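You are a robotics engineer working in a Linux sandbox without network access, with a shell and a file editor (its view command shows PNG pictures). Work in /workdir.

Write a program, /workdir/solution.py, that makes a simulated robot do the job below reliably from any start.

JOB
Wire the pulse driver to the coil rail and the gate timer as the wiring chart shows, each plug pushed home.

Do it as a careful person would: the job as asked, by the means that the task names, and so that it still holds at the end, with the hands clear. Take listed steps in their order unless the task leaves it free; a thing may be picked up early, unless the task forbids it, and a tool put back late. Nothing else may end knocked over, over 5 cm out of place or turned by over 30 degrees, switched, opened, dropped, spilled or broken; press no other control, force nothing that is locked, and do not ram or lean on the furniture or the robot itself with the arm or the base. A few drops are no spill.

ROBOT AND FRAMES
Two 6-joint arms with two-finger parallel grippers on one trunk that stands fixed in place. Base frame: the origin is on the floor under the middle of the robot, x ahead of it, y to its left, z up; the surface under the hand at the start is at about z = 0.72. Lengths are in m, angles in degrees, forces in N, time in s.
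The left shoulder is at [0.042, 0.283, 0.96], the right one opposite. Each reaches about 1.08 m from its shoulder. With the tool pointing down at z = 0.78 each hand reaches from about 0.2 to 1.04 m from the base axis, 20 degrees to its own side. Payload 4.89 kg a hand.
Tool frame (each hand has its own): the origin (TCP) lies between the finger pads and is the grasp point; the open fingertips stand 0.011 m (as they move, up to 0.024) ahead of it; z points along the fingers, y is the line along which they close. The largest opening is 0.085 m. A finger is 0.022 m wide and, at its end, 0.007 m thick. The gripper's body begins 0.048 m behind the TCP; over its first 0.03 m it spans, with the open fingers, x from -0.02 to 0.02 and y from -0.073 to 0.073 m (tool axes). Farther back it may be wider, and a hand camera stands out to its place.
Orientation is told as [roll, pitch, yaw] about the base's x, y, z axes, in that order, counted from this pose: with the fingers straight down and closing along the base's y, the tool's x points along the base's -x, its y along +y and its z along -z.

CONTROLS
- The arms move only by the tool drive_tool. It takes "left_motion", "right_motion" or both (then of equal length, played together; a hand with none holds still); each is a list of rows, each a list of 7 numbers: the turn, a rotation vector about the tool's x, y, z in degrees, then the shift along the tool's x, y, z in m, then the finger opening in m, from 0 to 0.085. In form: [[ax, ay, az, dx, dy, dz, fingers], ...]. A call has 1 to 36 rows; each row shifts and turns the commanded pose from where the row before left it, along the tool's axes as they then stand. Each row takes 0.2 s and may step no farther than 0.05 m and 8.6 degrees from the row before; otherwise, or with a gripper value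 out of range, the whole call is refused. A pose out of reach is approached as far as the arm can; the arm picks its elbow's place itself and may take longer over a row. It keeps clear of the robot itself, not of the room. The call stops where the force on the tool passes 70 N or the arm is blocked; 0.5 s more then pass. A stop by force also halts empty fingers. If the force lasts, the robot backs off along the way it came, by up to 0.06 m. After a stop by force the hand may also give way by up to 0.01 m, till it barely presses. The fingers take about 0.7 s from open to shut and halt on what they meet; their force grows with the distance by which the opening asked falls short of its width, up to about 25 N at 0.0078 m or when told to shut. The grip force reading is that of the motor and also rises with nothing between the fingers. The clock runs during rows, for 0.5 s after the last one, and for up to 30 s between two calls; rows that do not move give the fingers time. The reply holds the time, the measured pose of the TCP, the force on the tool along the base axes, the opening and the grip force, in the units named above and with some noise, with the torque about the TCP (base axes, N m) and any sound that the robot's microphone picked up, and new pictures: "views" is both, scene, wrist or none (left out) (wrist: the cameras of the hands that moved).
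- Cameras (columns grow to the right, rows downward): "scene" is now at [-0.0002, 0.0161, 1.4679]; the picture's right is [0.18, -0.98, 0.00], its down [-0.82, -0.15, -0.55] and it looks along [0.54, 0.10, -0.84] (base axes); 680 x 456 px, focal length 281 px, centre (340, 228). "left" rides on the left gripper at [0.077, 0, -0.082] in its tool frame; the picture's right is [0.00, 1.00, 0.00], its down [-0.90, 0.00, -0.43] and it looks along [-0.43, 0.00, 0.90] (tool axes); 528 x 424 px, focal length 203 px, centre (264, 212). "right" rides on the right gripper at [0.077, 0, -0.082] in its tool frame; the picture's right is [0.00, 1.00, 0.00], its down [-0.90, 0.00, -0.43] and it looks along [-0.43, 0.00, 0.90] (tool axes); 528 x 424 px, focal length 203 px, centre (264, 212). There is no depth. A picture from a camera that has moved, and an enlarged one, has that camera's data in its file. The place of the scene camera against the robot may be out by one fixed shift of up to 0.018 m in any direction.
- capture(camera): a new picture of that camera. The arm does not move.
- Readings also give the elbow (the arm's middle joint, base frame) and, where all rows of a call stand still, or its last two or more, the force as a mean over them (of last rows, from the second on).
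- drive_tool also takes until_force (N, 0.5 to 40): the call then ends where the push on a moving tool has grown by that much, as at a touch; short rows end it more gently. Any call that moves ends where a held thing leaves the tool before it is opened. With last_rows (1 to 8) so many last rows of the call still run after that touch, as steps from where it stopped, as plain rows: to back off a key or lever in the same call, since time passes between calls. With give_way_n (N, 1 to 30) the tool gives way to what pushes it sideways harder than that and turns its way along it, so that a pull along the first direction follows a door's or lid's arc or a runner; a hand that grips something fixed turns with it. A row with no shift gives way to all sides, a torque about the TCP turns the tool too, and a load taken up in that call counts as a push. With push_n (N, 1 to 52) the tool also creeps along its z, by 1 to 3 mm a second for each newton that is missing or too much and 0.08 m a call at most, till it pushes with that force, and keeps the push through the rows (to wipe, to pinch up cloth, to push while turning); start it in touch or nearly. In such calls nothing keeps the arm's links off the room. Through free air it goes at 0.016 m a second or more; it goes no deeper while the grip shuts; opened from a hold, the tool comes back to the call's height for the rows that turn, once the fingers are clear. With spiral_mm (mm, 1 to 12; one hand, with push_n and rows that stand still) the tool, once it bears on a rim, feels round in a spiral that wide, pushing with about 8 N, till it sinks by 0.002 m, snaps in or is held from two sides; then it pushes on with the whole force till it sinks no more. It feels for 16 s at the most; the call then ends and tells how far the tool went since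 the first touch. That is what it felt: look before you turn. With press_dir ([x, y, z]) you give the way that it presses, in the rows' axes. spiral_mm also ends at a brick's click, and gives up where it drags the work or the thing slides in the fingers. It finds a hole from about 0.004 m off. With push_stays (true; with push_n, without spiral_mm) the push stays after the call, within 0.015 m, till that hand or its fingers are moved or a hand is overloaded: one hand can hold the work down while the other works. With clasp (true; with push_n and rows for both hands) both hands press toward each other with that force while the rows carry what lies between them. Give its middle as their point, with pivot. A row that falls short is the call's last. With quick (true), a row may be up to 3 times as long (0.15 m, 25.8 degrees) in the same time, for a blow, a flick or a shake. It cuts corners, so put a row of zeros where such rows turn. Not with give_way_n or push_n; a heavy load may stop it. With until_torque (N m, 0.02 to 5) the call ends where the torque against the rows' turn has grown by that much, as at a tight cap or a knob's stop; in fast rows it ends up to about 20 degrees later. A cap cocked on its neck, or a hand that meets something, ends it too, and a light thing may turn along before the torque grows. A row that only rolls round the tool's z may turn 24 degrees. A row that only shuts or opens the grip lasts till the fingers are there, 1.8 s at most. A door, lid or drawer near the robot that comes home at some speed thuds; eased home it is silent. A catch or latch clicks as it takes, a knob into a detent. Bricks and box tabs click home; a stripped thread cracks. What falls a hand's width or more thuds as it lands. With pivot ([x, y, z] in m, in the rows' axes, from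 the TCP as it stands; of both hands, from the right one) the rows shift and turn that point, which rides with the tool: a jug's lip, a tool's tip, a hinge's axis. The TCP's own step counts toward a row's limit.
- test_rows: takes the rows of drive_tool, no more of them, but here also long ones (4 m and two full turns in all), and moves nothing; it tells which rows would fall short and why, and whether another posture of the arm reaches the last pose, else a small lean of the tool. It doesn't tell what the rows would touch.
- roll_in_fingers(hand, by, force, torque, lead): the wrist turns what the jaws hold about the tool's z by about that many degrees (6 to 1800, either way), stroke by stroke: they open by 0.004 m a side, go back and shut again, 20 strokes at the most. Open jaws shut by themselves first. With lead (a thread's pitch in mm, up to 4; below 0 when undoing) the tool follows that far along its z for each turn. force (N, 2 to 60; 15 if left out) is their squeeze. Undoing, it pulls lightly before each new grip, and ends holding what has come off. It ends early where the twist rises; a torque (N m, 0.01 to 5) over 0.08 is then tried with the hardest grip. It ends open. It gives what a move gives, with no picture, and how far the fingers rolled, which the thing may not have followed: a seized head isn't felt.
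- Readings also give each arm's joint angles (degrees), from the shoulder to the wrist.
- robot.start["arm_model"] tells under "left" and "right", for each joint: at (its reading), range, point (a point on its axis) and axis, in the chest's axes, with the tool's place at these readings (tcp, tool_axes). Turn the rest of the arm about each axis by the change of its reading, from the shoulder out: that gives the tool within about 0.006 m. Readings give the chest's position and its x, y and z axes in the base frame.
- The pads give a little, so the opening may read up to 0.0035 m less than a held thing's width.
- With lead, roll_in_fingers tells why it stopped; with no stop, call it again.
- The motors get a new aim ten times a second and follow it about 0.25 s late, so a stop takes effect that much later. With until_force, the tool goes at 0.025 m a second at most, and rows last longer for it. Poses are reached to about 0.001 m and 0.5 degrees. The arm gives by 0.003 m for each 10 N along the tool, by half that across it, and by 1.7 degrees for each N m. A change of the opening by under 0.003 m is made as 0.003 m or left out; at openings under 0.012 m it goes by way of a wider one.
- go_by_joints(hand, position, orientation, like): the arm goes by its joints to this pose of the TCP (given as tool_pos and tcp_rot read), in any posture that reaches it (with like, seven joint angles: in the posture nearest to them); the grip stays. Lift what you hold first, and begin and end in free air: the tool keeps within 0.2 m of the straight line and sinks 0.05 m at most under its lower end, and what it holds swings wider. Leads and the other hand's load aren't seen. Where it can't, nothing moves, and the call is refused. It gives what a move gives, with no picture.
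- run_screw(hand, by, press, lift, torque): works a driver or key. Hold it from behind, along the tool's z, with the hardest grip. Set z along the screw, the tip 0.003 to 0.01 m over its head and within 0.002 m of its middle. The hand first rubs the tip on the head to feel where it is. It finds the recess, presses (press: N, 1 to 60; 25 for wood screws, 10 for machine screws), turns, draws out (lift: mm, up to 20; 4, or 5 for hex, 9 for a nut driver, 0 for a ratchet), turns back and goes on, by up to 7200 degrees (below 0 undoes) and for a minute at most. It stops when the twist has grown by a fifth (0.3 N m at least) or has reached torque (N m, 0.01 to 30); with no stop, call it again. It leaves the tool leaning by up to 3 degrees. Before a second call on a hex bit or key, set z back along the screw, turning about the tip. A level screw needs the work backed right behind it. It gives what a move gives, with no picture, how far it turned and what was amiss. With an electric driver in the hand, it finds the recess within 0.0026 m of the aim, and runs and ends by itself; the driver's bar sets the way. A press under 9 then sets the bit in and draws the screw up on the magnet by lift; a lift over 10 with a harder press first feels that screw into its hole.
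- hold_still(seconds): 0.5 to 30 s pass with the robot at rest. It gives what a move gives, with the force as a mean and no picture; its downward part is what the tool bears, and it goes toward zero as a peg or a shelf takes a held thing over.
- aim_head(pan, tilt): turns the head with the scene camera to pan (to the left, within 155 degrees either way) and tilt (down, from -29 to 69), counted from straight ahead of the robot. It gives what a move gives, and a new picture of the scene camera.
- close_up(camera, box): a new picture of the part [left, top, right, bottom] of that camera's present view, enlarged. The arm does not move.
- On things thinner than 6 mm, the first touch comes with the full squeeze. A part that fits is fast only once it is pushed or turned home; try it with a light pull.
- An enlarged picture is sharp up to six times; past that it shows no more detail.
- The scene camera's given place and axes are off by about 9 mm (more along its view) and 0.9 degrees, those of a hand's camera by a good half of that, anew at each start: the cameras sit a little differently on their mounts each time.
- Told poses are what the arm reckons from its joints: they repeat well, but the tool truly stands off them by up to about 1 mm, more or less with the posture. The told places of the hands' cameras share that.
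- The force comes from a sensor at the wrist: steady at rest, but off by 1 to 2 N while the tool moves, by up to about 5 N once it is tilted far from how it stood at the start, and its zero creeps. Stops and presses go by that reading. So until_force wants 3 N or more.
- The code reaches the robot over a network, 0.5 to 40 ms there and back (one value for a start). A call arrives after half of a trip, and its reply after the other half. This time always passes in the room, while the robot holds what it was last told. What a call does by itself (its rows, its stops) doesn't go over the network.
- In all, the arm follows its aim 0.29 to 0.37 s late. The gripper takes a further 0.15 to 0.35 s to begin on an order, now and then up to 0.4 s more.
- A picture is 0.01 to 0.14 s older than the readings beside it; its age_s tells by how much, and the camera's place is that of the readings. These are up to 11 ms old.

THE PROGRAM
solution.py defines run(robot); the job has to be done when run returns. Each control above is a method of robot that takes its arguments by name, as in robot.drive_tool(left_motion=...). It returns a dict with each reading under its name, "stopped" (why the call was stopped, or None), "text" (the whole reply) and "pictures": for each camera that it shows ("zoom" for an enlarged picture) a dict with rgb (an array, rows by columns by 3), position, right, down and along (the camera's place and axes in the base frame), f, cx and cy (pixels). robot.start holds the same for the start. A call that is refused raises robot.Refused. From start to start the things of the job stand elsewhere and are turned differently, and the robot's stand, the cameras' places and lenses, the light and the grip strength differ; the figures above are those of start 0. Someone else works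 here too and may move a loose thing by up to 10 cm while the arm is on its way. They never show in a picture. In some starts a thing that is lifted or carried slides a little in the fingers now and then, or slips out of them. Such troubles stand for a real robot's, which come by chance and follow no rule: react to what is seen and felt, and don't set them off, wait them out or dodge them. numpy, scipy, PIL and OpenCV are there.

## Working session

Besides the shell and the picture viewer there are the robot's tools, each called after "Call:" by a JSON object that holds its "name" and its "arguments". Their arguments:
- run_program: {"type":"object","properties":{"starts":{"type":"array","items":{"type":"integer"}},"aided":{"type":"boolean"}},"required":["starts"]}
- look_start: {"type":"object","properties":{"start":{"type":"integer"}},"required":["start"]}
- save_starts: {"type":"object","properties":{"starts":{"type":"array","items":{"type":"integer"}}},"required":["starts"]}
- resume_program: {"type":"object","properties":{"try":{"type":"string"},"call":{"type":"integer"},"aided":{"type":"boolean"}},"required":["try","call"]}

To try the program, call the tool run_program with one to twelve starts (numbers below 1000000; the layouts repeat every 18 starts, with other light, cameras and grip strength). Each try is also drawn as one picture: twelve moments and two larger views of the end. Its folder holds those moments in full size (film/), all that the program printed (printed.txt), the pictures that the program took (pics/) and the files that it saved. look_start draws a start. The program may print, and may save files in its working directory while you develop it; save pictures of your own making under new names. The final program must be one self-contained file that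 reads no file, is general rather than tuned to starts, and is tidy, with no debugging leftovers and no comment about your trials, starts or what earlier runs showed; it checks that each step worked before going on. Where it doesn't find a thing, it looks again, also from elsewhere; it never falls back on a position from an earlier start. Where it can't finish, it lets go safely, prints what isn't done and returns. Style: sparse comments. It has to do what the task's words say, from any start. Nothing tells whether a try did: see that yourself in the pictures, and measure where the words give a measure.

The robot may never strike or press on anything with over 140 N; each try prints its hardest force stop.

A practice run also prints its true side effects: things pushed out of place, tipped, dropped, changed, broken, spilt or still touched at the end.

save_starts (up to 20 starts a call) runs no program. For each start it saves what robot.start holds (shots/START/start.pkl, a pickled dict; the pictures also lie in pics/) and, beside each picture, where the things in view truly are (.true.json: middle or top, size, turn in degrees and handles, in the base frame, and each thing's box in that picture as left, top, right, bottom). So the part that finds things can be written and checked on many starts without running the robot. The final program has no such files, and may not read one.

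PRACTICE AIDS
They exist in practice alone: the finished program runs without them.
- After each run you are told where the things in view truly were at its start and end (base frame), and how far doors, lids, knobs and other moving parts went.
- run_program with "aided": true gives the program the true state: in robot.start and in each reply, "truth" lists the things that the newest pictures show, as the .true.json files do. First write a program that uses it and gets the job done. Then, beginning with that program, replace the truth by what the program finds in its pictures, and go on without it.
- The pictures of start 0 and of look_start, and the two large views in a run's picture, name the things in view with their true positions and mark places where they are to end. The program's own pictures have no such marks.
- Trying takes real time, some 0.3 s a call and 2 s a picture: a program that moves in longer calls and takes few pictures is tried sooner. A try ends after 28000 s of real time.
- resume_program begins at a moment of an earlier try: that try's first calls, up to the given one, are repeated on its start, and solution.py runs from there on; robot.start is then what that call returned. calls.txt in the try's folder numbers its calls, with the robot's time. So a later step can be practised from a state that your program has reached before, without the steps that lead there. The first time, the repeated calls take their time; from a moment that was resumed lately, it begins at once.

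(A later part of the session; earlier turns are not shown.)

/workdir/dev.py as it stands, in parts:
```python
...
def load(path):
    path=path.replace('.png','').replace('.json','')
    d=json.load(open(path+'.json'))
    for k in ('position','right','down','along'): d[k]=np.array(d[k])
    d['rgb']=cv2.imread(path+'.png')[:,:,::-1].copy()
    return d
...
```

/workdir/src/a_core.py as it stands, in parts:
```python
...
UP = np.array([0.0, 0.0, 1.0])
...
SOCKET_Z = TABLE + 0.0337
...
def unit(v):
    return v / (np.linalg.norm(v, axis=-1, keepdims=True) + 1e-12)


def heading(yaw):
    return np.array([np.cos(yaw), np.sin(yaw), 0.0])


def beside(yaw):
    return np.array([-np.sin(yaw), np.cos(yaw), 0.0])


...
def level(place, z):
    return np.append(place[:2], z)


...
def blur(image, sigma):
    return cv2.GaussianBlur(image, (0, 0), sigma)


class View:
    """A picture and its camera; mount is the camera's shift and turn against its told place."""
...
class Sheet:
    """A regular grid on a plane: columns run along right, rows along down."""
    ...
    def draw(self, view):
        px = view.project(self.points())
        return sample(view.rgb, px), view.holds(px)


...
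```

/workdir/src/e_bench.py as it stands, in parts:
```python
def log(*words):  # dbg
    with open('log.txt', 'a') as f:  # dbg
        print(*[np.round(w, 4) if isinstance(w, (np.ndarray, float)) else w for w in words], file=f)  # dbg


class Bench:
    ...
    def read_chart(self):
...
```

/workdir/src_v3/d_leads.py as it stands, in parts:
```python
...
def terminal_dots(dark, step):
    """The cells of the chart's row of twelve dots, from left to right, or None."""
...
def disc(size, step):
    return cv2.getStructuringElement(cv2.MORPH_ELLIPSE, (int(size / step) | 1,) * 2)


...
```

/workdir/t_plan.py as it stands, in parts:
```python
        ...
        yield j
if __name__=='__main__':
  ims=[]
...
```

Call:
{"name": "run_program", "arguments": {"starts": [7,9,14,0,1,2,11,12,13,15,16,17]}}

```text
start 7: the program ran to its end; ended at 957 s after 391 calls; force stops 0; side effects: none; picture: runs/014_start7/film.png
truly, at the start (base frame, m): red lead middle [0.284, -0.085, 0.723]; red plug middle [0.391, -0.083, 0.726], turned -101.0 degrees; red plug middle [0.383, -0.125, 0.726], turned -101.0 degrees; yellow lead middle [0.296, 0.049, 0.723]; yellow plug middle [0.366, 0.129, 0.726], turned -53.0 degrees; yellow plug middle [0.391, 0.096, 0.726], turned -52.0 degrees; blue lead middle [0.299, -0.36, 0.724]; blue plug middle [0.371, -0.283, 0.726], turned -51.0 degrees; blue plug middle [0.395, -0.315, 0.726], turned -54.0 degrees; green lead middle [0.261, -0.34, 0.724]; green plug middle [0.362, -0.377, 0.726], turned -123.0 degrees; green plug middle [0.341, -0.416, 0.726], turned -120.0 degrees; orange lead middle [0.247, -0.021, 0.725]; orange plug middle [0.35, 0.007, 0.726], turned -83.0 degrees; orange plug middle [0.355,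 -0.032, 0.726], turned -88.0 degrees; black lead middle [0.304, -0.188, 0.723]
truly, at the end (base frame, m): red lead middle [0.375, 0.02, 0.737]; red plug middle [0.471, 0.098, 0.754], turned -90.0 degrees; red plug middle [0.471, -0.062, 0.754], turned -90.0 degrees; yellow lead middle [0.375, -0.016, 0.736]; yellow plug middle [0.471, 0.062, 0.754], turned -90.0 degrees; yellow plug middle [0.471, -0.098, 0.754], turned -90.0 degrees; blue lead middle [0.373, -0.055, 0.741]; blue plug middle [0.469, -0.134, 0.754], turned 90.0 degrees; blue plug middle [0.471, 0.026, 0.754], turned 90.0 degrees; green lead middle [0.374, -0.263, 0.736]; green plug middle [0.473, -0.186, 0.754], turned -90.0 degrees; green plug middle [0.473, -0.339, 0.754], turned -90.0 degrees; orange lead middle [0.375, -0.3, 0.737]; orange plug middle [0.473, -0.222, 0.754], turned -90.0 degrees; orange plug middle [0.473, -0.375, 0.754], turned -90.0 degrees; black lead middle [0.374, -0.335, 0.737]
All twelve plugs are home.

start 9: the program ran to its end; ended at 600 s after 255 calls; force stops 0; side effects: none; picture: runs/014_start9/film.png
truly, at the start (base frame, m): red lead middle [0.434, -0.082, 0.723]; red plug middle [0.54, -0.08, 0.726], turned -100.0 degrees; red plug middle [0.532, -0.122, 0.726], turned -100.0 degrees; yellow lead middle [0.44, 0.114, 0.723]; yellow plug middle [0.54, 0.148, 0.726], turned -83.0 degrees; yellow plug middle [0.546, 0.107, 0.726], turned -83.0 degrees; blue lead middle [0.378, -0.281, 0.723]; blue plug middle [0.482, -0.258, 0.726], turned -89.0 degrees; blue plug middle [0.483, -0.3, 0.726], turned -89.0 degrees; green lead middle [0.457, -0.428, 0.723]; green plug middle [0.556, -0.384, 0.726], turned -77.0 degrees; green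 plug middle [0.565, -0.424, 0.726], turned -77.0 degrees; orange lead middle [0.397, 0.001, 0.723]; orange plug middle [0.506, 0.003, 0.726], turned -101.0 degrees; orange plug middle [0.498, -0.038, 0.726], turned -101.0 degrees; black lead middle [0.479, -0.206, 0.723]
truly, at the end (base frame, m): red lead middle [0.526, 0.02, 0.737]; red plug middle [0.621, 0.098, 0.754], turned -90.0 degrees; red plug middle [0.621, -0.062, 0.754], turned -90.0 degrees; yellow lead middle [0.525, -0.017, 0.738]; yellow plug middle [0.621, 0.062, 0.754], turned -90.0 degrees; yellow plug middle [0.621, -0.098, 0.754], turned -90.0 degrees; blue lead middle [0.524, -0.052, 0.74]; blue plug middle [0.621, 0.026, 0.754], turned -90.0 degrees; blue plug middle [0.621, -0.134, 0.754], turned -90.0 degrees; green lead middle [0.524, -0.263, 0.737]; green plug middle [0.623, -0.186, 0.754], turned -90.0 degrees; green plug middle [0.623, -0.339, 0.754], turned -90.0 degrees; orange lead middle [0.525, -0.299, 0.737]; orange plug middle [0.623, -0.222, 0.754], turned -90.0 degrees; orange plug middle [0.623, -0.375, 0.754], turned -90.0 degrees; black lead middle [0.524, -0.336, 0.738]
All twelve plugs are home.

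start 14: the program ran to its end; ended at 22 s after 22 calls; force stops 0; side effects: none; picture: runs/014_start14/film.png
truly, at the start (base frame, m): red lead middle [0.32, -0.049, 0.724]; red plug middle [0.423, -0.081, 0.726], turned -114.0 degrees; red plug middle [0.4, -0.115, 0.726], turned -117.0 degrees; yellow lead middle [0.263, 0.11, 0.723]; yellow plug middle [0.367, 0.088, 0.726], turned -113.0 degrees; yellow plug middle [0.35, 0.05, 0.726], turned -113.0 degrees; blue lead middle [0.269, -0.3, 0.723]; blue plug middle [0.375, -0.291, 0.726], turned -97.0 degrees; blue plug middle [0.37, -0.333, 0.726], turned -97.0 degrees; green lead middle [0.269, -0.422, 0.723]; green plug middle [0.365, -0.372, 0.726], turned -74.0 degrees; green plug middle [0.377, -0.413, 0.726], turned -74.0 degrees; orange lead middle [0.291, -0.035, 0.726]; orange plug middle [0.39, 0.005, 0.726], turned -80.0 degrees; orange plug middle [0.401, -0.038, 0.726], turned -82.0 degrees; black lead middle [0.277, -0.168, 0.723]
truly, at the end (base frame, m): red lead middle [0.32, -0.049, 0.724]; red plug middle [0.423, -0.081, 0.726], turned -114.0 degrees; red plug middle [0.4, -0.115, 0.726], turned -117.0 degrees; yellow lead middle [0.263, 0.11, 0.723]; yellow plug middle [0.367, 0.088, 0.726], turned -113.0 degrees; yellow plug middle [0.35, 0.05, 0.726], turned -113.0 degrees; blue lead middle [0.269, -0.3, 0.723]; blue plug middle [0.375, -0.291, 0.726], turned -97.0 degrees; blue plug middle [0.37, -0.333, 0.726], turned -97.0 degrees; green lead middle [0.269, -0.422, 0.723]; green plug middle [0.365, -0.372, 0.726], turned -74.0 degrees; green plug middle [0.377, -0.413, 0.726], turned -74.0 degrees; orange lead middle [0.291, -0.035, 0.726]; orange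 plug middle [0.39, 0.005, 0.726], turned -80.0 degrees; orange plug middle [0.401, -0.038, 0.726], turned -82.0 degrees; black lead middle [0.277, -0.168, 0.723]
the wiring chart could not be read
Not plugged in: COIL 1, COIL 2, COIL 3, OUT 1, OUT 2, OUT 3, IN 1, IN 2, IN 3, GATE 1, GATE 2, GATE 3

start 0: the program ran to its end; ended at 19 s after 19 calls; force stops 0; side effects: none; picture: runs/014_start0/film.png
truly, at the start (base frame, m): red lead middle [0.47, 0.03, 0.723]; red plug middle [0.574, 0.051, 0.726], turned -90.0 degrees; red plug middle [0.574, 0.009, 0.726], turned -90.0 degrees; yellow lead middle [0.428, 0.255, 0.723]; yellow plug middle [0.529, 0.289, 0.726], turned -83.0 degrees; yellow plug middle [0.534, 0.248, 0.726], turned -83.0 degrees; blue lead middle [0.462, -0.124, 0.723]; blue plug middle [0.569, -0.12, 0.726], turned -99.0 degrees; blue plug middle [0.562, -0.161, 0.726], turned -99.0 degrees; green lead middle [0.48, -0.197, 0.723]; green plug middle [0.587, -0.217, 0.726], turned -112.0 degrees; green plug middle [0.571, -0.255, 0.726], turned -112.0 degrees; orange lead middle [0.477, 0.117, 0.723]; orange plug middle [0.575, 0.162, 0.726], turned -76.0 degrees; orange plug middle [0.585, 0.122, 0.726], turned -76.0 degrees; black lead middle [0.442, -0.032, 0.723]
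truly, at the end (base frame, m): red lead middle [0.47, 0.03, 0.723]; red plug middle [0.574, 0.051, 0.726], turned -90.0 degrees; red plug middle [0.574, 0.009, 0.726], turned -90.0 degrees; yellow lead middle [0.428, 0.255, 0.723]; yellow plug middle [0.529, 0.289, 0.726], turned -83.0 degrees; yellow plug middle [0.534, 0.248, 0.726], turned -83.0 degrees; blue lead middle [0.462, -0.124, 0.723]; blue plug middle [0.569, -0.12, 0.726], turned -99.0 degrees; blue plug middle [0.562, -0.161, 0.726], turned -99.0 degrees; green lead middle [0.48, -0.197, 0.723]; green plug middle [0.587, -0.217, 0.726], turned -112.0 degrees; green plug middle [0.571, -0.255, 0.726], turned -112.0 degrees; orange lead middle [0.477, 0.117, 0.723]; orange plug middle [0.575, 0.162, 0.726], turned -76.0 degrees; orange plug middle [0.585, 0.122, 0.726], turned -76.0 degrees; black lead middle [0.442, -0.032, 0.723]
the wiring chart could not be read
Not plugged in: COIL 1, COIL 2, COIL 3, OUT 1, OUT 2, OUT 3, IN 1, IN 2, IN 3, GATE 1, GATE 2, GATE 3

start 1: the program ran to its end; ended at 748 s after 311 calls; force stops 0; side effects: none; picture: runs/014_start1/film.png
truly, at the start (base frame, m): red lead middle [0.479, 0.008, 0.723]; red plug middle [0.583, 0.032, 0.726], turned -88.0 degrees; red plug middle [0.584, -0.01, 0.726], turned -88.0 degrees; yellow lead middle [0.477, 0.13, 0.723]; yellow plug middle [0.55, 0.201, 0.726], turned -64.0 degrees; yellow plug middle [0.581, 0.167, 0.726], turned -58.0 degrees; blue lead middle [0.469, -0.188, 0.723]; blue plug middle [0.575, -0.201, 0.726], turned -108.0 degrees; blue plug middle [0.562, -0.241, 0.726], turned -108.0 degrees; green lead middle [0.469, -0.306, 0.723]; green plug middle [0.577, -0.296, 0.726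], turned -96.0 degrees; green plug middle [0.573, -0.338, 0.726], turned -96.0 degrees; orange lead middle [0.43, 0.096, 0.725]; orange plug middle [0.539, 0.108, 0.726], turned -92.0 degrees; orange plug middle [0.534, 0.072, 0.726], turned -92.0 degrees; black lead middle [0.429, -0.116, 0.723]
truly, at the end (base frame, m): red lead middle [0.526, 0.118, 0.736]; red plug middle [0.621, 0.198, 0.754], turned -90.0 degrees; red plug middle [0.621, 0.038, 0.754], turned -90.0 degrees; yellow lead middle [0.525, 0.083, 0.738]; yellow plug middle [0.621, 0.162, 0.754], turned -90.0 degrees; yellow plug middle [0.621, 0.002, 0.754], turned -90.0 degrees; blue lead middle [0.525, 0.048, 0.738]; blue plug middle [0.621, 0.126, 0.754], turned -90.0 degrees; blue plug middle [0.621, -0.034, 0.754], turned -90.0 degrees; green lead middle [0.524, -0.163, 0.737]; green plug middle [0.623, -0.086, 0.754], turned -90.0 degrees; green plug middle [0.623, -0.239, 0.754], turned -90.0 degrees; orange lead middle [0.524, -0.2, 0.738]; orange plug middle [0.623, -0.122, 0.754], turned -90.0 degrees; orange plug middle [0.623, -0.275, 0.754], turned -90.0 degrees; black lead middle [0.524, -0.236, 0.739]
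All twelve plugs are home.

start 2: the program ran to its end; ended at 665 s after 291 calls; force stops 0; side effects: none; picture: runs/014_start2/film.png
truly, at the start (base frame, m): red lead middle [0.334, 0.023, 0.723]; red plug middle [0.409, 0.098, 0.726], turned -56.0 degrees; red plug middle [0.432, 0.064, 0.726], turned -56.0 degrees; yellow lead middle [0.363, 0.292, 0.723]; yellow plug middle [0.458, 0.339, 0.726], turned -76.0 degrees; yellow plug middle [0.469, 0.298, 0.726], turned -76.0 degrees; blue lead middle [0.339, -0.144, 0.723]; blue plug middle [0.432, -0.092, 0.726], turned -72.0 degrees; blue plug middle [0.445, -0.132, 0.726], turned -72.0 degrees; green lead middle [0.274, -0.232, 0.723]; green plug middle [0.363, -0.169, 0.726], turned -66.0 degrees; green plug middle [0.38, -0.207, 0.726], turned -66.0 degrees; orange lead middle [0.314, 0.141, 0.723]; orange plug middle [0.402, 0.204, 0.726], turned -66.0 degrees; orange plug middle [0.419, 0.166, 0.726], turned -66.0 degrees; black lead middle [0.327, -0.059, 0.723]
truly, at the end (base frame, m): red lead middle [0.425, 0.219, 0.739]; red plug middle [0.521, 0.298, 0.754], turned -90.0 degrees; red plug middle [0.521, 0.138, 0.754], turned -90.0 degrees; yellow lead middle [0.425, 0.183, 0.738]; yellow plug middle [0.521, 0.262, 0.754], turned -90.0 degrees; yellow plug middle [0.521, 0.102, 0.754], turned -90.0 degrees; blue lead middle [0.424, 0.148, 0.739]; blue plug middle [0.521, 0.226, 0.754], turned -90.0 degrees; blue plug middle [0.521, 0.066, 0.754], turned -90.0 degrees; green lead middle [0.424, -0.064, 0.739]; green plug middle [0.523, 0.014, 0.754], turned -90.0 degrees; green plug middle [0.523, -0.139, 0.754], turned -90.0 degrees; orange lead middle [0.426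, -0.099, 0.735]; orange plug middle [0.523, -0.022, 0.754], turned -90.0 degrees; orange plug middle [0.523, -0.175, 0.754], turned -90.0 degrees; black lead middle [0.424, -0.131, 0.738]
All twelve plugs are home.

start 11: the program ran to its end; ended at 704 s after 306 calls; force stops 0; side effects: none; picture: runs/014_start11/film.png
truly, at the start (base frame, m): red lead middle [0.478, 0.01, 0.723]; red plug middle [0.557, 0.081, 0.726], turned -59.0 degrees; red plug middle [0.578, 0.045, 0.726], turned -60.0 degrees; yellow lead middle [0.47, 0.229, 0.723]; yellow plug middle [0.567, 0.274, 0.726], turned -77.0 degrees; yellow plug middle [0.577, 0.233, 0.726], turned -77.0 degrees; blue lead middle [0.481, -0.188, 0.723]; blue plug middle [0.579, -0.144, 0.726], turned -77.0 degrees; blue plug middle [0.588, -0.185, 0.726], turned -77.0 degrees; green lead middle [0.368, -0.249, 0.723]; green plug middle [0.473, -0.221, 0.726], turned -86.0 degrees; green plug middle [0.475, -0.263, 0.726], turned -86.0 degrees; orange lead middle [0.357, 0.073, 0.722]; orange plug middle [0.464, 0.088, 0.726], turned -93.0 degrees; orange plug middle [0.462, 0.046, 0.726], turned -93.0 degrees; black lead middle [0.447, -0.045, 0.727]
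truly, at the end (base frame, m): red lead middle [0.526, 0.168, 0.737]; red plug middle [0.621, 0.248, 0.754], turned -90.0 degrees; red plug middle [0.621, 0.088, 0.754], turned -90.0 degrees; yellow lead middle [0.526, 0.133, 0.735]; yellow plug middle [0.621, 0.212, 0.754], turned -90.0 degrees; yellow plug middle [0.621, 0.052, 0.754], turned -90.0 degrees; blue lead middle [0.524, 0.098, 0.738]; blue plug middle [0.621, 0.176, 0.754], turned -90.0 degrees; blue plug middle [0.621, 0.016, 0.754], turned -90.0 degrees; green lead middle [0.524, -0.114, 0.738]; green plug middle [0.623, -0.036, 0.754], turned -90.0 degrees; green plug middle [0.623, -0.189, 0.754], turned -90.0 degrees; orange lead middle [0.525, -0.148, 0.743]; orange plug middle [0.623, -0.225, 0.754], turned 90.0 degrees; orange plug middle [0.623, -0.072, 0.754], turned 90.0 degrees; black lead middle [0.543, -0.193, 0.748]
All twelve plugs are home.

start 12: the program ran to its end; ended at 609 s after 262 calls; force stops 1, the hardest at 70 N; side effects: none; picture: runs/014_start12/film.png
truly, at the start (base frame, m): red lead middle [0.39, -0.068, 0.723]; red plug middle [0.495, -0.054, 0.726], turned -94.0 degrees; red plug middle [0.492, -0.096, 0.726], turned -94.0 degrees; yellow lead middle [0.32, 0.128, 0.723]; yellow plug middle [0.426, 0.139, 0.726], turned -96.0 degrees; yellow plug middle [0.421, 0.097, 0.726], turned -96.0 degrees; blue lead middle [0.429, -0.246, 0.725]; blue plug middle [0.533, -0.244, 0.726], turned -99.0 degrees; blue plug middle [0.532, -0.286, 0.726], turned -102.0 degrees; green lead middle [0.39, -0.409, 0.723]; green plug middle [0.476, -0.341, 0.726], turned -63.0 degrees; green plug middle [0.495, -0.379, 0.726], turned -63.0 degrees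; orange lead middle [0.4, 0.061, 0.723]; orange plug middle [0.503, 0.095, 0.726], turned -85.0 degrees; orange plug middle [0.507, 0.053, 0.726], turned -85.0 degrees; black lead middle [0.363, -0.197, 0.725]
truly, at the end (base frame, m): red lead middle [0.475, 0.069, 0.739]; red plug middle [0.571, 0.148, 0.754], turned -90.0 degrees; red plug middle [0.571, -0.012, 0.754], turned -90.0 degrees; yellow lead middle [0.475, 0.033, 0.737]; yellow plug middle [0.571, 0.112, 0.754], turned -90.0 degrees; yellow plug middle [0.571, -0.048, 0.753], turned -90.0 degrees; blue lead middle [0.475, -0.004, 0.737]; blue plug middle [0.571, 0.076, 0.754], turned -90.0 degrees; blue plug middle [0.571, -0.084, 0.754], turned -90.0 degrees; green lead middle [0.473, -0.214, 0.739]; green plug middle [0.573, -0.136, 0.754], turned -89.0 degrees; green plug middle [0.573, -0.289, 0.754], turned -90.0 degrees; orange lead middle [0.474, -0.252, 0.738]; orange plug middle [0.573, -0.172, 0.754], turned -90.0 degrees; orange plug middle [0.573, -0.325, 0.754], turned -90.0 degrees; black lead middle [0.475, -0.277, 0.748]
All twelve plugs are home.

start 13: the program ran to its end; ended at 602 s after 257 calls; force stops 0; side effects: none; picture: runs/014_start13/film.png
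truly, at the start (base frame, m): red lead middle [0.419, -0.043, 0.723]; red plug middle [0.524, -0.026, 0.726], turned -93.0 degrees; red plug middle [0.522, -0.068, 0.726], turned -93.0 degrees; yellow lead middle [0.35, 0.128, 0.724]; yellow plug middle [0.455, 0.147, 0.726], turned -90.0 degrees; yellow plug middle [0.454, 0.105, 0.726], turned -94.0 degrees; blue lead middle [0.434, -0.279, 0.723]; blue plug middle [0.535, -0.243, 0.726], turned -82.0 degrees; blue plug middle [0.541, -0.285, 0.726], turned -82.0 degrees; green lead middle [0.4, -0.38, 0.723]; green plug middle [0.504, -0.349, 0.726], turned -84.0 degrees; green plug middle [0.508, -0.39, 0.726], turned -84.0 degrees; orange lead middle [0.347, 0.067, 0.724]; orange plug middle [0.448, 0.029, 0.726], turned -119.0 degrees; orange plug middle [0.427, -0.006, 0.726], turned -123.0 degrees; black lead middle [0.43, -0.172, 0.723]
truly, at the end (base frame, m): red lead middle [0.475, 0.069, 0.738]; red plug middle [0.571, 0.148, 0.754], turned -90.0 degrees; red plug middle [0.571, -0.012, 0.754], turned -90.0 degrees; yellow lead middle [0.475, 0.033, 0.737]; yellow plug middle [0.571, 0.112, 0.754], turned -90.0 degrees; yellow plug middle [0.571, -0.048, 0.754], turned -90.0 degrees; blue lead middle [0.474, -0.002, 0.738]; blue plug middle [0.571, 0.076, 0.754], turned -90.0 degrees; blue plug middle [0.571, -0.084, 0.754], turned -90.0 degrees; green lead middle [0.474, -0.214, 0.738]; green plug middle [0.573, -0.136, 0.754], turned -90.0 degrees; green plug middle [0.573, -0.289, 0.754], turned -90.0 degrees; orange lead middle [0.476, -0.245, 0.735]; orange plug middle [0.573, -0.172, 0.754], turned -89.0 degrees; orange plug middle [0.573, -0.325, 0.754], turned -90.0 degrees; black lead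 middle [0.474, -0.286, 0.737]
All twelve plugs are home.

start 15: the program ran to its end; ended at 497 s after 232 calls; force stops 0; side effects: none; picture: runs/014_start15/film.png
truly, at the start (base frame, m): red lead middle [0.485, 0.041, 0.723]; red plug middle [0.59, 0.057, 0.726], turned -93.0 degrees; red plug middle [0.587, 0.015, 0.726], turned -93.0 degrees; yellow lead middle [0.432, 0.277, 0.723]; yellow plug middle [0.536, 0.3, 0.726], turned -89.0 degrees; yellow plug middle [0.536, 0.258, 0.726], turned -89.0 degrees; blue lead middle [0.39, -0.108, 0.723]; blue plug middle [0.496, -0.113, 0.726], turned -104.0 degrees; blue plug middle [0.486, -0.153, 0.726], turned -104.0 degrees; green lead middle [0.35, -0.245, 0.722]; green plug middle [0.454, -0.213, 0.726], turned -84.0 degrees; green plug middle [0.459, -0.254, 0.726], turned -84.0 degrees; orange lead middle [0.438, 0.161, 0.723]; orange plug middle [0.542, 0.128, 0.726], turned -119.0 degrees; orange plug middle [0.522, 0.092, 0.726], turned -119.0 degrees; black lead middle [0.413, -0.034, 0.723]
truly, at the end (base frame, m): red lead middle [0.525, 0.169, 0.737]; red plug middle [0.621, 0.248, 0.754], turned -90.0 degrees; red plug middle [0.621, 0.088, 0.754], turned -90.0 degrees; yellow lead middle [0.525, 0.133, 0.739]; yellow plug middle [0.621, 0.212, 0.754], turned -90.0 degrees; yellow plug middle [0.621, 0.052, 0.754], turned -90.0 degrees; blue lead middle [0.525, 0.098, 0.737]; blue plug middle [0.621, 0.176, 0.754], turned -90.0 degrees; blue plug middle [0.621, 0.016, 0.754], turned -90.0 degrees; green lead middle [0.524, -0.113, 0.739]; green plug middle [0.623, -0.036, 0.754], turned -90.0 degrees; green plug middle [0.623, -0.189, 0.754], turned -90.0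 degrees; orange lead middle [0.524, -0.149, 0.737]; orange plug middle [0.623, -0.072, 0.754], turned -90.0 degrees; orange plug middle [0.623, -0.225, 0.754], turned -90.0 degrees; black lead middle [0.523, -0.185, 0.74]
All twelve plugs are home.

start 16: the program ran to its end; ended at 20 s after 19 calls; force stops 0; side effects: none; picture: runs/014_start16/film.png
truly, at the start (base frame, m): red lead middle [0.401, -0.01, 0.723]; red plug middle [0.502, 0.022, 0.726], turned -84.0 degrees; red plug middle [0.506, -0.02, 0.726], turned -84.0 degrees; yellow lead middle [0.423, 0.23, 0.723]; yellow plug middle [0.529, 0.227, 0.726], turned -103.0 degrees; yellow plug middle [0.52, 0.186, 0.726], turned -103.0 degrees; blue lead middle [0.404, -0.262, 0.724]; blue plug middle [0.495, -0.207, 0.726], turned -70.0 degrees; blue plug middle [0.511, -0.245, 0.726], turned -70.0 degrees; green lead middle [0.37, -0.28, 0.726]; green plug middle [0.475, -0.315, 0.726], turned -118.0 degrees; green plug middle [0.452, -0.346, 0.726], turned -119.0 degrees; orange lead middle [0.358, 0.06, 0.723]; orange plug middle [0.46, 0.098, 0.726], turned -81.0 degrees; orange plug middle [0.466, 0.056, 0.726], turned -81.0 degrees; black lead middle [0.408, -0.159, 0.723]
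truly, at the end (base frame, m): red lead middle [0.401, -0.01, 0.723]; red plug middle [0.502, 0.022, 0.726], turned -84.0 degrees; red plug middle [0.506, -0.02, 0.726], turned -84.0 degrees; yellow lead middle [0.423, 0.23, 0.723]; yellow plug middle [0.529, 0.227, 0.726], turned -103.0 degrees; yellow plug middle [0.52, 0.186, 0.726], turned -103.0 degrees; blue lead middle [0.404, -0.262, 0.724]; blue plug middle [0.495, -0.207, 0.726], turned -70.0 degrees; blue plug middle [0.511, -0.245, 0.726], turned -70.0 degrees; green lead middle [0.37, -0.28, 0.726]; green plug middle [0.475, -0.315, 0.726], turned -118.0 degrees; green plug middle [0.452, -0.346, 0.726], turned -119.0 degrees; orange lead middle [0.358, 0.06, 0.723]; orange plug middle [0.46, 0.098, 0.726], turned -81.0 degrees; orange plug middle [0.466, 0.056, 0.726], turned -81.0 degrees; black lead middle [0.408, -0.159, 0.723]
the wiring chart could not be read
Not plugged in: COIL 1, COIL 2, COIL 3, OUT 1, OUT 2, OUT 3, IN 1, IN 2, IN 3, GATE 1, GATE 2, GATE 3

start 17: the program ran to its end; ended at 535 s after 237 calls; force stops 0; side effects: none; picture: runs/014_start17/film.png
truly, at the start (base frame, m): red lead middle [0.404, 0.029, 0.723]; red plug middle [0.51, 0.017, 0.726], turned -108.0 degrees; red plug middle [0.497, -0.023, 0.726], turned -108.0 degrees; yellow lead middle [0.302, 0.151, 0.722]; yellow plug middle [0.399, 0.194, 0.726], turned -77.0 degrees; yellow plug middle [0.408, 0.154, 0.726], turned -77.0 degrees; blue lead middle [0.35, -0.229, 0.725]; blue plug middle [0.454, -0.209, 0.726], turned 104.0 degrees; blue plug middle [0.448, -0.252, 0.727], turned 71.0 degrees; green lead middle [0.355, -0.283, 0.723]; green plug middle [0.464, -0.287,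 0.726], turned -103.0 degrees; green plug middle [0.454, -0.328, 0.726], turned -103.0 degrees; orange lead middle [0.388, 0.144, 0.726]; orange plug middle [0.491, 0.122, 0.726], turned -110.0 degrees; orange plug middle [0.477, 0.083, 0.726], turned -110.0 degrees; black lead middle [0.377, -0.108, 0.723]
truly, at the end (base frame, m): red lead middle [0.475, 0.119, 0.739]; red plug middle [0.571, 0.198, 0.754], turned -89.0 degrees; red plug middle [0.571, 0.038, 0.754], turned -90.0 degrees; yellow lead middle [0.475, 0.083, 0.737]; yellow plug middle [0.571, 0.162, 0.754], turned -90.0 degrees; yellow plug middle [0.571, 0.002, 0.754], turned -90.0 degrees; blue lead middle [0.476, 0.049, 0.744]; blue plug middle [0.571, 0.126, 0.754], turned -89.0 degrees; blue plug middle [0.571, -0.034, 0.754], turned -89.0 degrees; green lead middle [0.474, -0.163, 0.738]; green plug middle [0.573, -0.086, 0.754], turned -90.0 degrees; green plug middle [0.573, -0.239, 0.754], turned -90.0 degrees; orange lead middle [0.475, -0.198, 0.737]; orange plug middle [0.573, -0.122, 0.754], turned -90.0 degrees; orange plug middle [0.573, -0.275, 0.754], turned -90.0 degrees; black lead middle [0.474, -0.235, 0.739]
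All twelve plugs are home.
```

```bash
cd /workdir; for s in 14 0 16; do echo == $s; cat runs/014_start$s/log.txt 2>/dev/null || ls runs/014_start$s; ls runs/014_start$s/pics; done
```

```text
== 14
   2.3 sockets [1 1 1 1] 0.117 | l [0.4156, -0.0146, 0.8881] [0.0, -20.1, -0.6] [-0.4, 0.0, -0.1] 0.0851 0.0 None
   4.5 sockets [1 2 1 2] 0.1983 | l [0.448, -0.0448, 0.8895] [0.0, -12.0, 32.0] [-0.6, -0.2, -0.6] 0.0851 0.1 None
   7.4 sockets [2 3 2 3] 0.2043 | l [0.4286, 0.0178, 0.8728] [0.0, -22.1, -32.2] [-0.1, -0.3, -0.6] 0.0851 0.0 None
   9.8 sockets [3 4 3 4] 0.2121 | l [0.4206, -0.0366, 0.8603] [0.3, -26.0, 15.9] [-0.4, -0.6, -1.4] 0.0851 0.0 None
boxes [ 4.852e-01  6.200e-02  7.538e-01  6.000e-04  4.853e-01 -1.600e-01
  7.538e-01 -1.000e-04  4.854e-01 -3.750e-01  7.537e-01  1.000e-04] {'left': array([-0.00297888, -0.00244758, -0.0130405 ,  0.00518169,  0.00214597,
       -0.00515287]), 'right': array([-0.0012165 , -0.00488475, -0.00777503, -0.00376372,  0.00102849,
        0.00056757])}
  15.1 chart None | l [0.4546, -0.1607, 1.0768] [0.2, -37.8, 0.2] [-0.6, -1.2, -0.8] 0.0851 0.0 None
  16.2 chart None | l [0.4303, -0.1002, 1.1116] [0.0, -34.4, -0.2] [-0.2, -1.1, -1.1] 0.0851 0.2 None
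  17.6 chart None | l [0.4308, -0.1805, 1.1114] [-0.2, -34.1, 0.1] [-0.1, 0.5, -1.1] 0.0851 0.0 None
  18.7 chart None | l [0.4017, -0.1607, 1.1723] [0.2, -28.0, -0.2] [-0.3, -0.4, -1.0] 0.0851 0.1 None
000_left.json
000_left.png
000_right.json
000_right.png
000_scene.json
000_scene.png
002_zoom.json
002_zoom.png
003_zoom.json
003_zoom.png
005_zoom.json
005_zoom.png
006_zoom.json
006_zoom.png
009_zoom.json
009_zoom.png
010_zoom.json
010_zoom.png
012_zoom.json
012_zoom.png
013_zoom.json
013_zoom.png
017_zoom.json
017_zoom.png
019_zoom.json
019_zoom.png
021_zoom.json
021_zoom.png
024_zoom.json
024_zoom.png
== 0
   1.9 sockets [1 1 1 1] 0.1152 | l [0.5579, 0.1494, 0.8878] [0.0, -20.0, -1.2] [0.3, 0.4, 0.7] 0.0851 0.0 None
   4.3 sockets [2 2 2 2] 0.1438 | l [0.5945, 0.1028, 0.8901] [0.3, -12.1, 32.1] [0.3, -0.2, 0.8] 0.0851 0.0 None
   7.2 sockets [3 3 3 3] 0.2622 | l [0.5764, 0.1667, 0.8722] [0.2, -22.1, -31.8] [0.1, 0.6, 0.9] 0.0851 0.1 None
boxes [ 0.6319  0.2118  0.7539  0.0054  0.6334 -0.0102  0.7536  0.0058  0.6346
 -0.225   0.7537  0.0056] {'left': array([-0.00135384, -0.00462791,  0.00018522,  0.0020739 ,  0.00135005,
       -0.0079939 ]), 'right': array([ 0.00109714, -0.0053165 , -0.00515117,  0.0036916 ,  0.00516431,
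       -0.0019143 ])}
  12.4 chart None | l [0.6027, -0.0098, 1.0779] [0.0, -37.8, 0.3] [1.1, 1.2, 1.2] 0.0851 0.1 None
  13.6 chart None | l [0.5779, 0.05, 1.1114] [-0.2, -34.3, 0.2] [0.7, 0.4, 1.2] 0.0851 0.1 None
  14.8 chart None | l [0.5788, -0.0704, 1.1121] [0.2, -34.1, 0.2] [0.4, 0.9, 1.1] 0.0851 0.0 None
  15.9 chart None | l [0.5508, -0.0101, 1.171] [-0.4, -28.0, 0.3] [0.3, -0.1, 0.6] 0.0851 0.1 None
000_left.json
000_left.png
000_right.json
000_right.png
000_scene.json
000_scene.png
002_zoom.json
002_zoom.png
003_zoom.json
003_zoom.png
005_zoom.json
005_zoom.png
006_zoom.json
006_zoom.png
009_zoom.json
009_zoom.png
010_zoom.json
010_zoom.png
014_zoom.json
014_zoom.png
016_zoom.json
016_zoom.png
018_zoom.json
018_zoom.png
020_zoom.json
020_zoom.png
== 16
   2.4 sockets [1 1 1 1] 0.1606 | l [0.5038, 0.0836, 0.8886] [0.0, -19.8, 0.3] [0.1, -0.5, 0.0] 0.0853 0.0 None
   4.7 sockets [2 2 2 2] 0.213 | l [0.5371, 0.0521, 0.8901] [-0.2, -12.3, 32.3] [-0.6, -0.2, -0.3] 0.0853 0.1 None
   7.5 sockets [3 3 3 3] 0.2265 | l [0.5292, 0.1172, 0.8723] [-0.2, -21.9, -31.9] [0.1, -0.6, -0.5] 0.0853 0.1 None
boxes [ 5.857e-01  1.621e-01  7.537e-01 -8.000e-04  5.855e-01 -6.000e-02
  7.538e-01 -1.100e-03  5.856e-01 -2.750e-01  7.535e-01 -2.000e-04] {'left': array([ 6.57756902e-05,  1.20964622e-03,  1.43464584e-03, -1.28944728e-03,
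       -1.79683244e-03,  1.01203525e-03]), 'right': array([ 0.00280626,  0.00368062, -0.00354625,  0.00281572, -0.01056237,
        0.00196575])}
  12.9 chart None | l [0.5537, -0.0599, 1.0773] [0.2, -37.9, -0.3] [0.1, -1.2, -1.1] 0.0853 0.1 None
  14.1 chart None | l [0.5305, -0.0003, 1.1116] [-0.2, -34.3, -0.2] [0.2, -0.5, -0.5] 0.0853 0.1 None
  15.5 chart None | l [0.5312, -0.12, 1.1119] [0.2, -33.9, -0.2] [0.0, -0.7, -0.7] 0.0853 0.0 None
  16.7 chart None | l [0.5022, -0.0597, 1.1713] [-0.1, -28.3, -0.1] [-0.1, -0.8, -0.4] 0.0853 0.1 None
000_left.json
000_left.png
000_right.json
000_right.png
000_scene.json
000_scene.png
002_zoom.json
002_zoom.png
003_zoom.json
003_zoom.png
005_zoom.json
005_zoom.png
006_zoom.json
006_zoom.png
009_zoom.json
009_zoom.png
010_zoom.json
010_zoom.png
014_zoom.json
014_zoom.png
016_zoom.json
016_zoom.png
018_zoom.json
018_zoom.png
020_zoom.json
020_zoom.png
```

```bash
cd /workdir; cat t_ch.py; cat dev.py; python3 -c "
from PIL import Image
fs=['runs/014_start14/pics/017_zoom.png','runs/014_start0/pics/014_zoom.png','runs/014_start16/pics/014_zoom.png','runs/014_start16/pics/016_zoom.png']
ims=[Image.open(f) for f in fs]
print([i.size for i in ims])
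w,h=ims[0].size
o=Image.new('RGB',(2*w,2*h))
for k,i in enumerate(ims): o.paste(i,((k%2)*w,(k//2)*h))
o.save('v/a.png')
"
```

```text
import pickle,glob,sys,time,json
from dev import load
exec(''.join(open(f'src/{n}.py').read() for n in ('a_core','b_boxes','c_sockets','d_leads')))
cal=pickle.load(open('cal006.pkl','rb'))
for s,(boxes,mounts) in cal.items():
    f=sorted(glob.glob(f'runs/006_start{s}/pics/*_left.png'))[-1]
    v=View(load(f),mounts['left']); t0=time.time()
    print(s,read_chart(v,boxes[1,:3]+[0.2,0,0.165],0.0),'%.2f'%(time.time()-t0))
import json,glob,numpy as np,cv2
def load(path):
    path=path.replace('.png','').replace('.json','')
    d=json.load(open(path+'.json'))
    for k in ('position','right','down','along'): d[k]=np.array(d[k])
    d['rgb']=cv2.imread(path+'.png')[:,:,::-1].copy()
    return d
def proj(p,X):
    d=np.asarray(X)-p['position']
    z=d@p['along']
    return np.stack([p['cx']+p['f']*(d@p['right'])/z,p['cy']+p['f']*(d@p['down'])/z],-1)
def ray(p,u,v):
    d=p['along']+p['right']*(u-p['cx'])/p['f']+p['down']*(v-p['cy'])/p['f']
    return d/np.linalg.norm(d)
def tri(obs):
    A=np.zeros((3,3));b=np.zeros(3)
    for p,u,v in obs:
        d=ray(p,u,v);M=np.eye(3)-np.outer(d,d);A+=M;b+=M@p['position']
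    X=np.linalg.solve(A,b)
    return X,[np.round(proj(p,X)-[u,v],1) for p,u,v in obs]
def warp(p,o,a,b,w,h,res):
    u,v=np.meshgrid(np.arange(w),np.arange(h))
    X=o+u[...,None]*res*np.array(a)+v[...,None]*res*np.array(b)
    m=proj(p,X).astype(np.float32)-0.5
    return cv2.remap(p['rgb'],m[...,0],m[...,1],cv2.INTER_LINEAR)
[(528, 424), (528, 424), (528, 424), (528, 424)]
```

View /workdir/v/a.png

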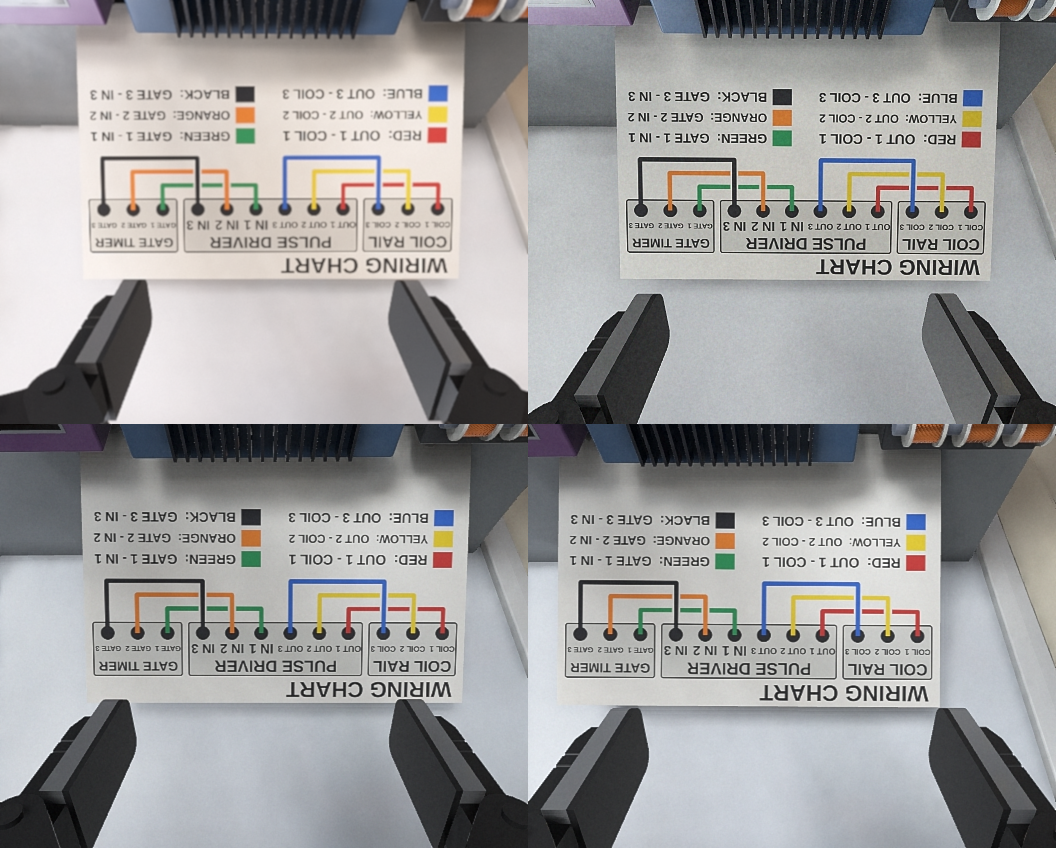

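```bash
cd /workdir; cat > t_ch2.py <<'E'
import pickle,glob,sys,time,json,re
from dev import load
exec(''.join(open(f'src/{n}.py').read() for n in ('a_core','b_boxes','c_sockets','d_leads')))
def boxes_of(run):
    t=open(run+'/log.txt').read()
    m=re.search(r'boxes \[(.*?)\]\s*\{(.*?)\}',t,re.S)
    b=np.array(m.group(1).split(),float).reshape(3,4)
    ms=re.findall(r'array\(\[(.*?)\]\)',m.group(2),re.S)
    return b,np.array(ms[0].replace(',',' ').split(),float)
def chart_pics(run):
    out=[]
    for f in sorted(glob.glob(run+'/pics/0[0-3]*_*.json')):
        if 'true' in f or 'scene' in f: continue
        d=json.load(open(f))
        if d['position'][2]>1.0 and d['along'][0]>0.1 and not f.split('/')[-1].startswith('000'): out.append(f)
    return out
if __name__=='__main__':
  rows=[]
  for run in sorted(glob.glob(sys.argv[1])):
    try: b,m=boxes_of(run)
    except Exception as e: continue
    res=[]
    for f,left in zip(chart_pics(run),(0,.06,-.06,0)):
        v=View(load(f),m)
        yaw=b[1,3]
        place=level(b[1,:3]+0.2*heading(yaw)+left*beside(yaw),SOCKET_Z+0.165)
        r=read_chart(v,place,yaw)
        res.append(''.join(c[0] if c!='black' else 'k' for c in r) if r else None)
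        if len(sys.argv)>2 and r is None:
            sheet = Sheet(place, -beside(yaw), -unit(UP + 0.35 * heading(yaw)), 0.66, 0.3, 0.001)
            rgb, seen = sheet.draw(v)
            rgb = blur(rgb, 0.8)
            paper = blur(cv2.morphologyEx(rgb, cv2.MORPH_CLOSE, np.ones((25, 25))), 3)
            ratio = (rgb + 2) / (paper + 2)
            dark=(1 - ratio.max(-1)) * seen
            dots = terminal_dots(dark, sheet.step)
            spots = blur(cv2.morphologyEx(dark, cv2.MORPH_OPEN, disc(0.007, sheet.step)), 0.002 / sheet.step)
            im=rgb.astype(np.uint8).copy()
            if dots is not None:
                for d in dots: cv2.circle(im,tuple(int(x) for x in d),3,(255,0,255),-1)
            rows.append(np.concatenate([im,np.repeat((spots*255).clip(0,255).astype(np.uint8)[...,None],3,-1)],1))
    print(run,res)
  if rows: cv2.imwrite('v/a.png',np.concatenate(rows[::int(sys.argv[2])][:4])[...,::-1])
E
python3 t_ch2.py 'runs/014_*' 3
```

```text
runs/014_start0 ['rybrybgokgok', None, None, None]
runs/014_start1 ['rybrybgokgok', None, None, None]
runs/014_start11 [None, None, None, 'rybrybgokgok']
runs/014_start12 ['rybrybgokgok', None, None, None]
runs/014_start13 ['rybrybgokgok', None, None]
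runs/014_start14 [None, None, None, None]
runs/014_start15 [None, 'rybrybgokgok', None, None]
runs/014_start16 [None, None, None, None]
runs/014_start17 ['rybrybgokgok', None, None, None]
runs/014_start2 ['rybrybgokgok', None, None]
runs/014_start7 ['rybrybgokgok', None, None, None]
runs/014_start9 [None, None, 'rybrybgokgok', None]
```

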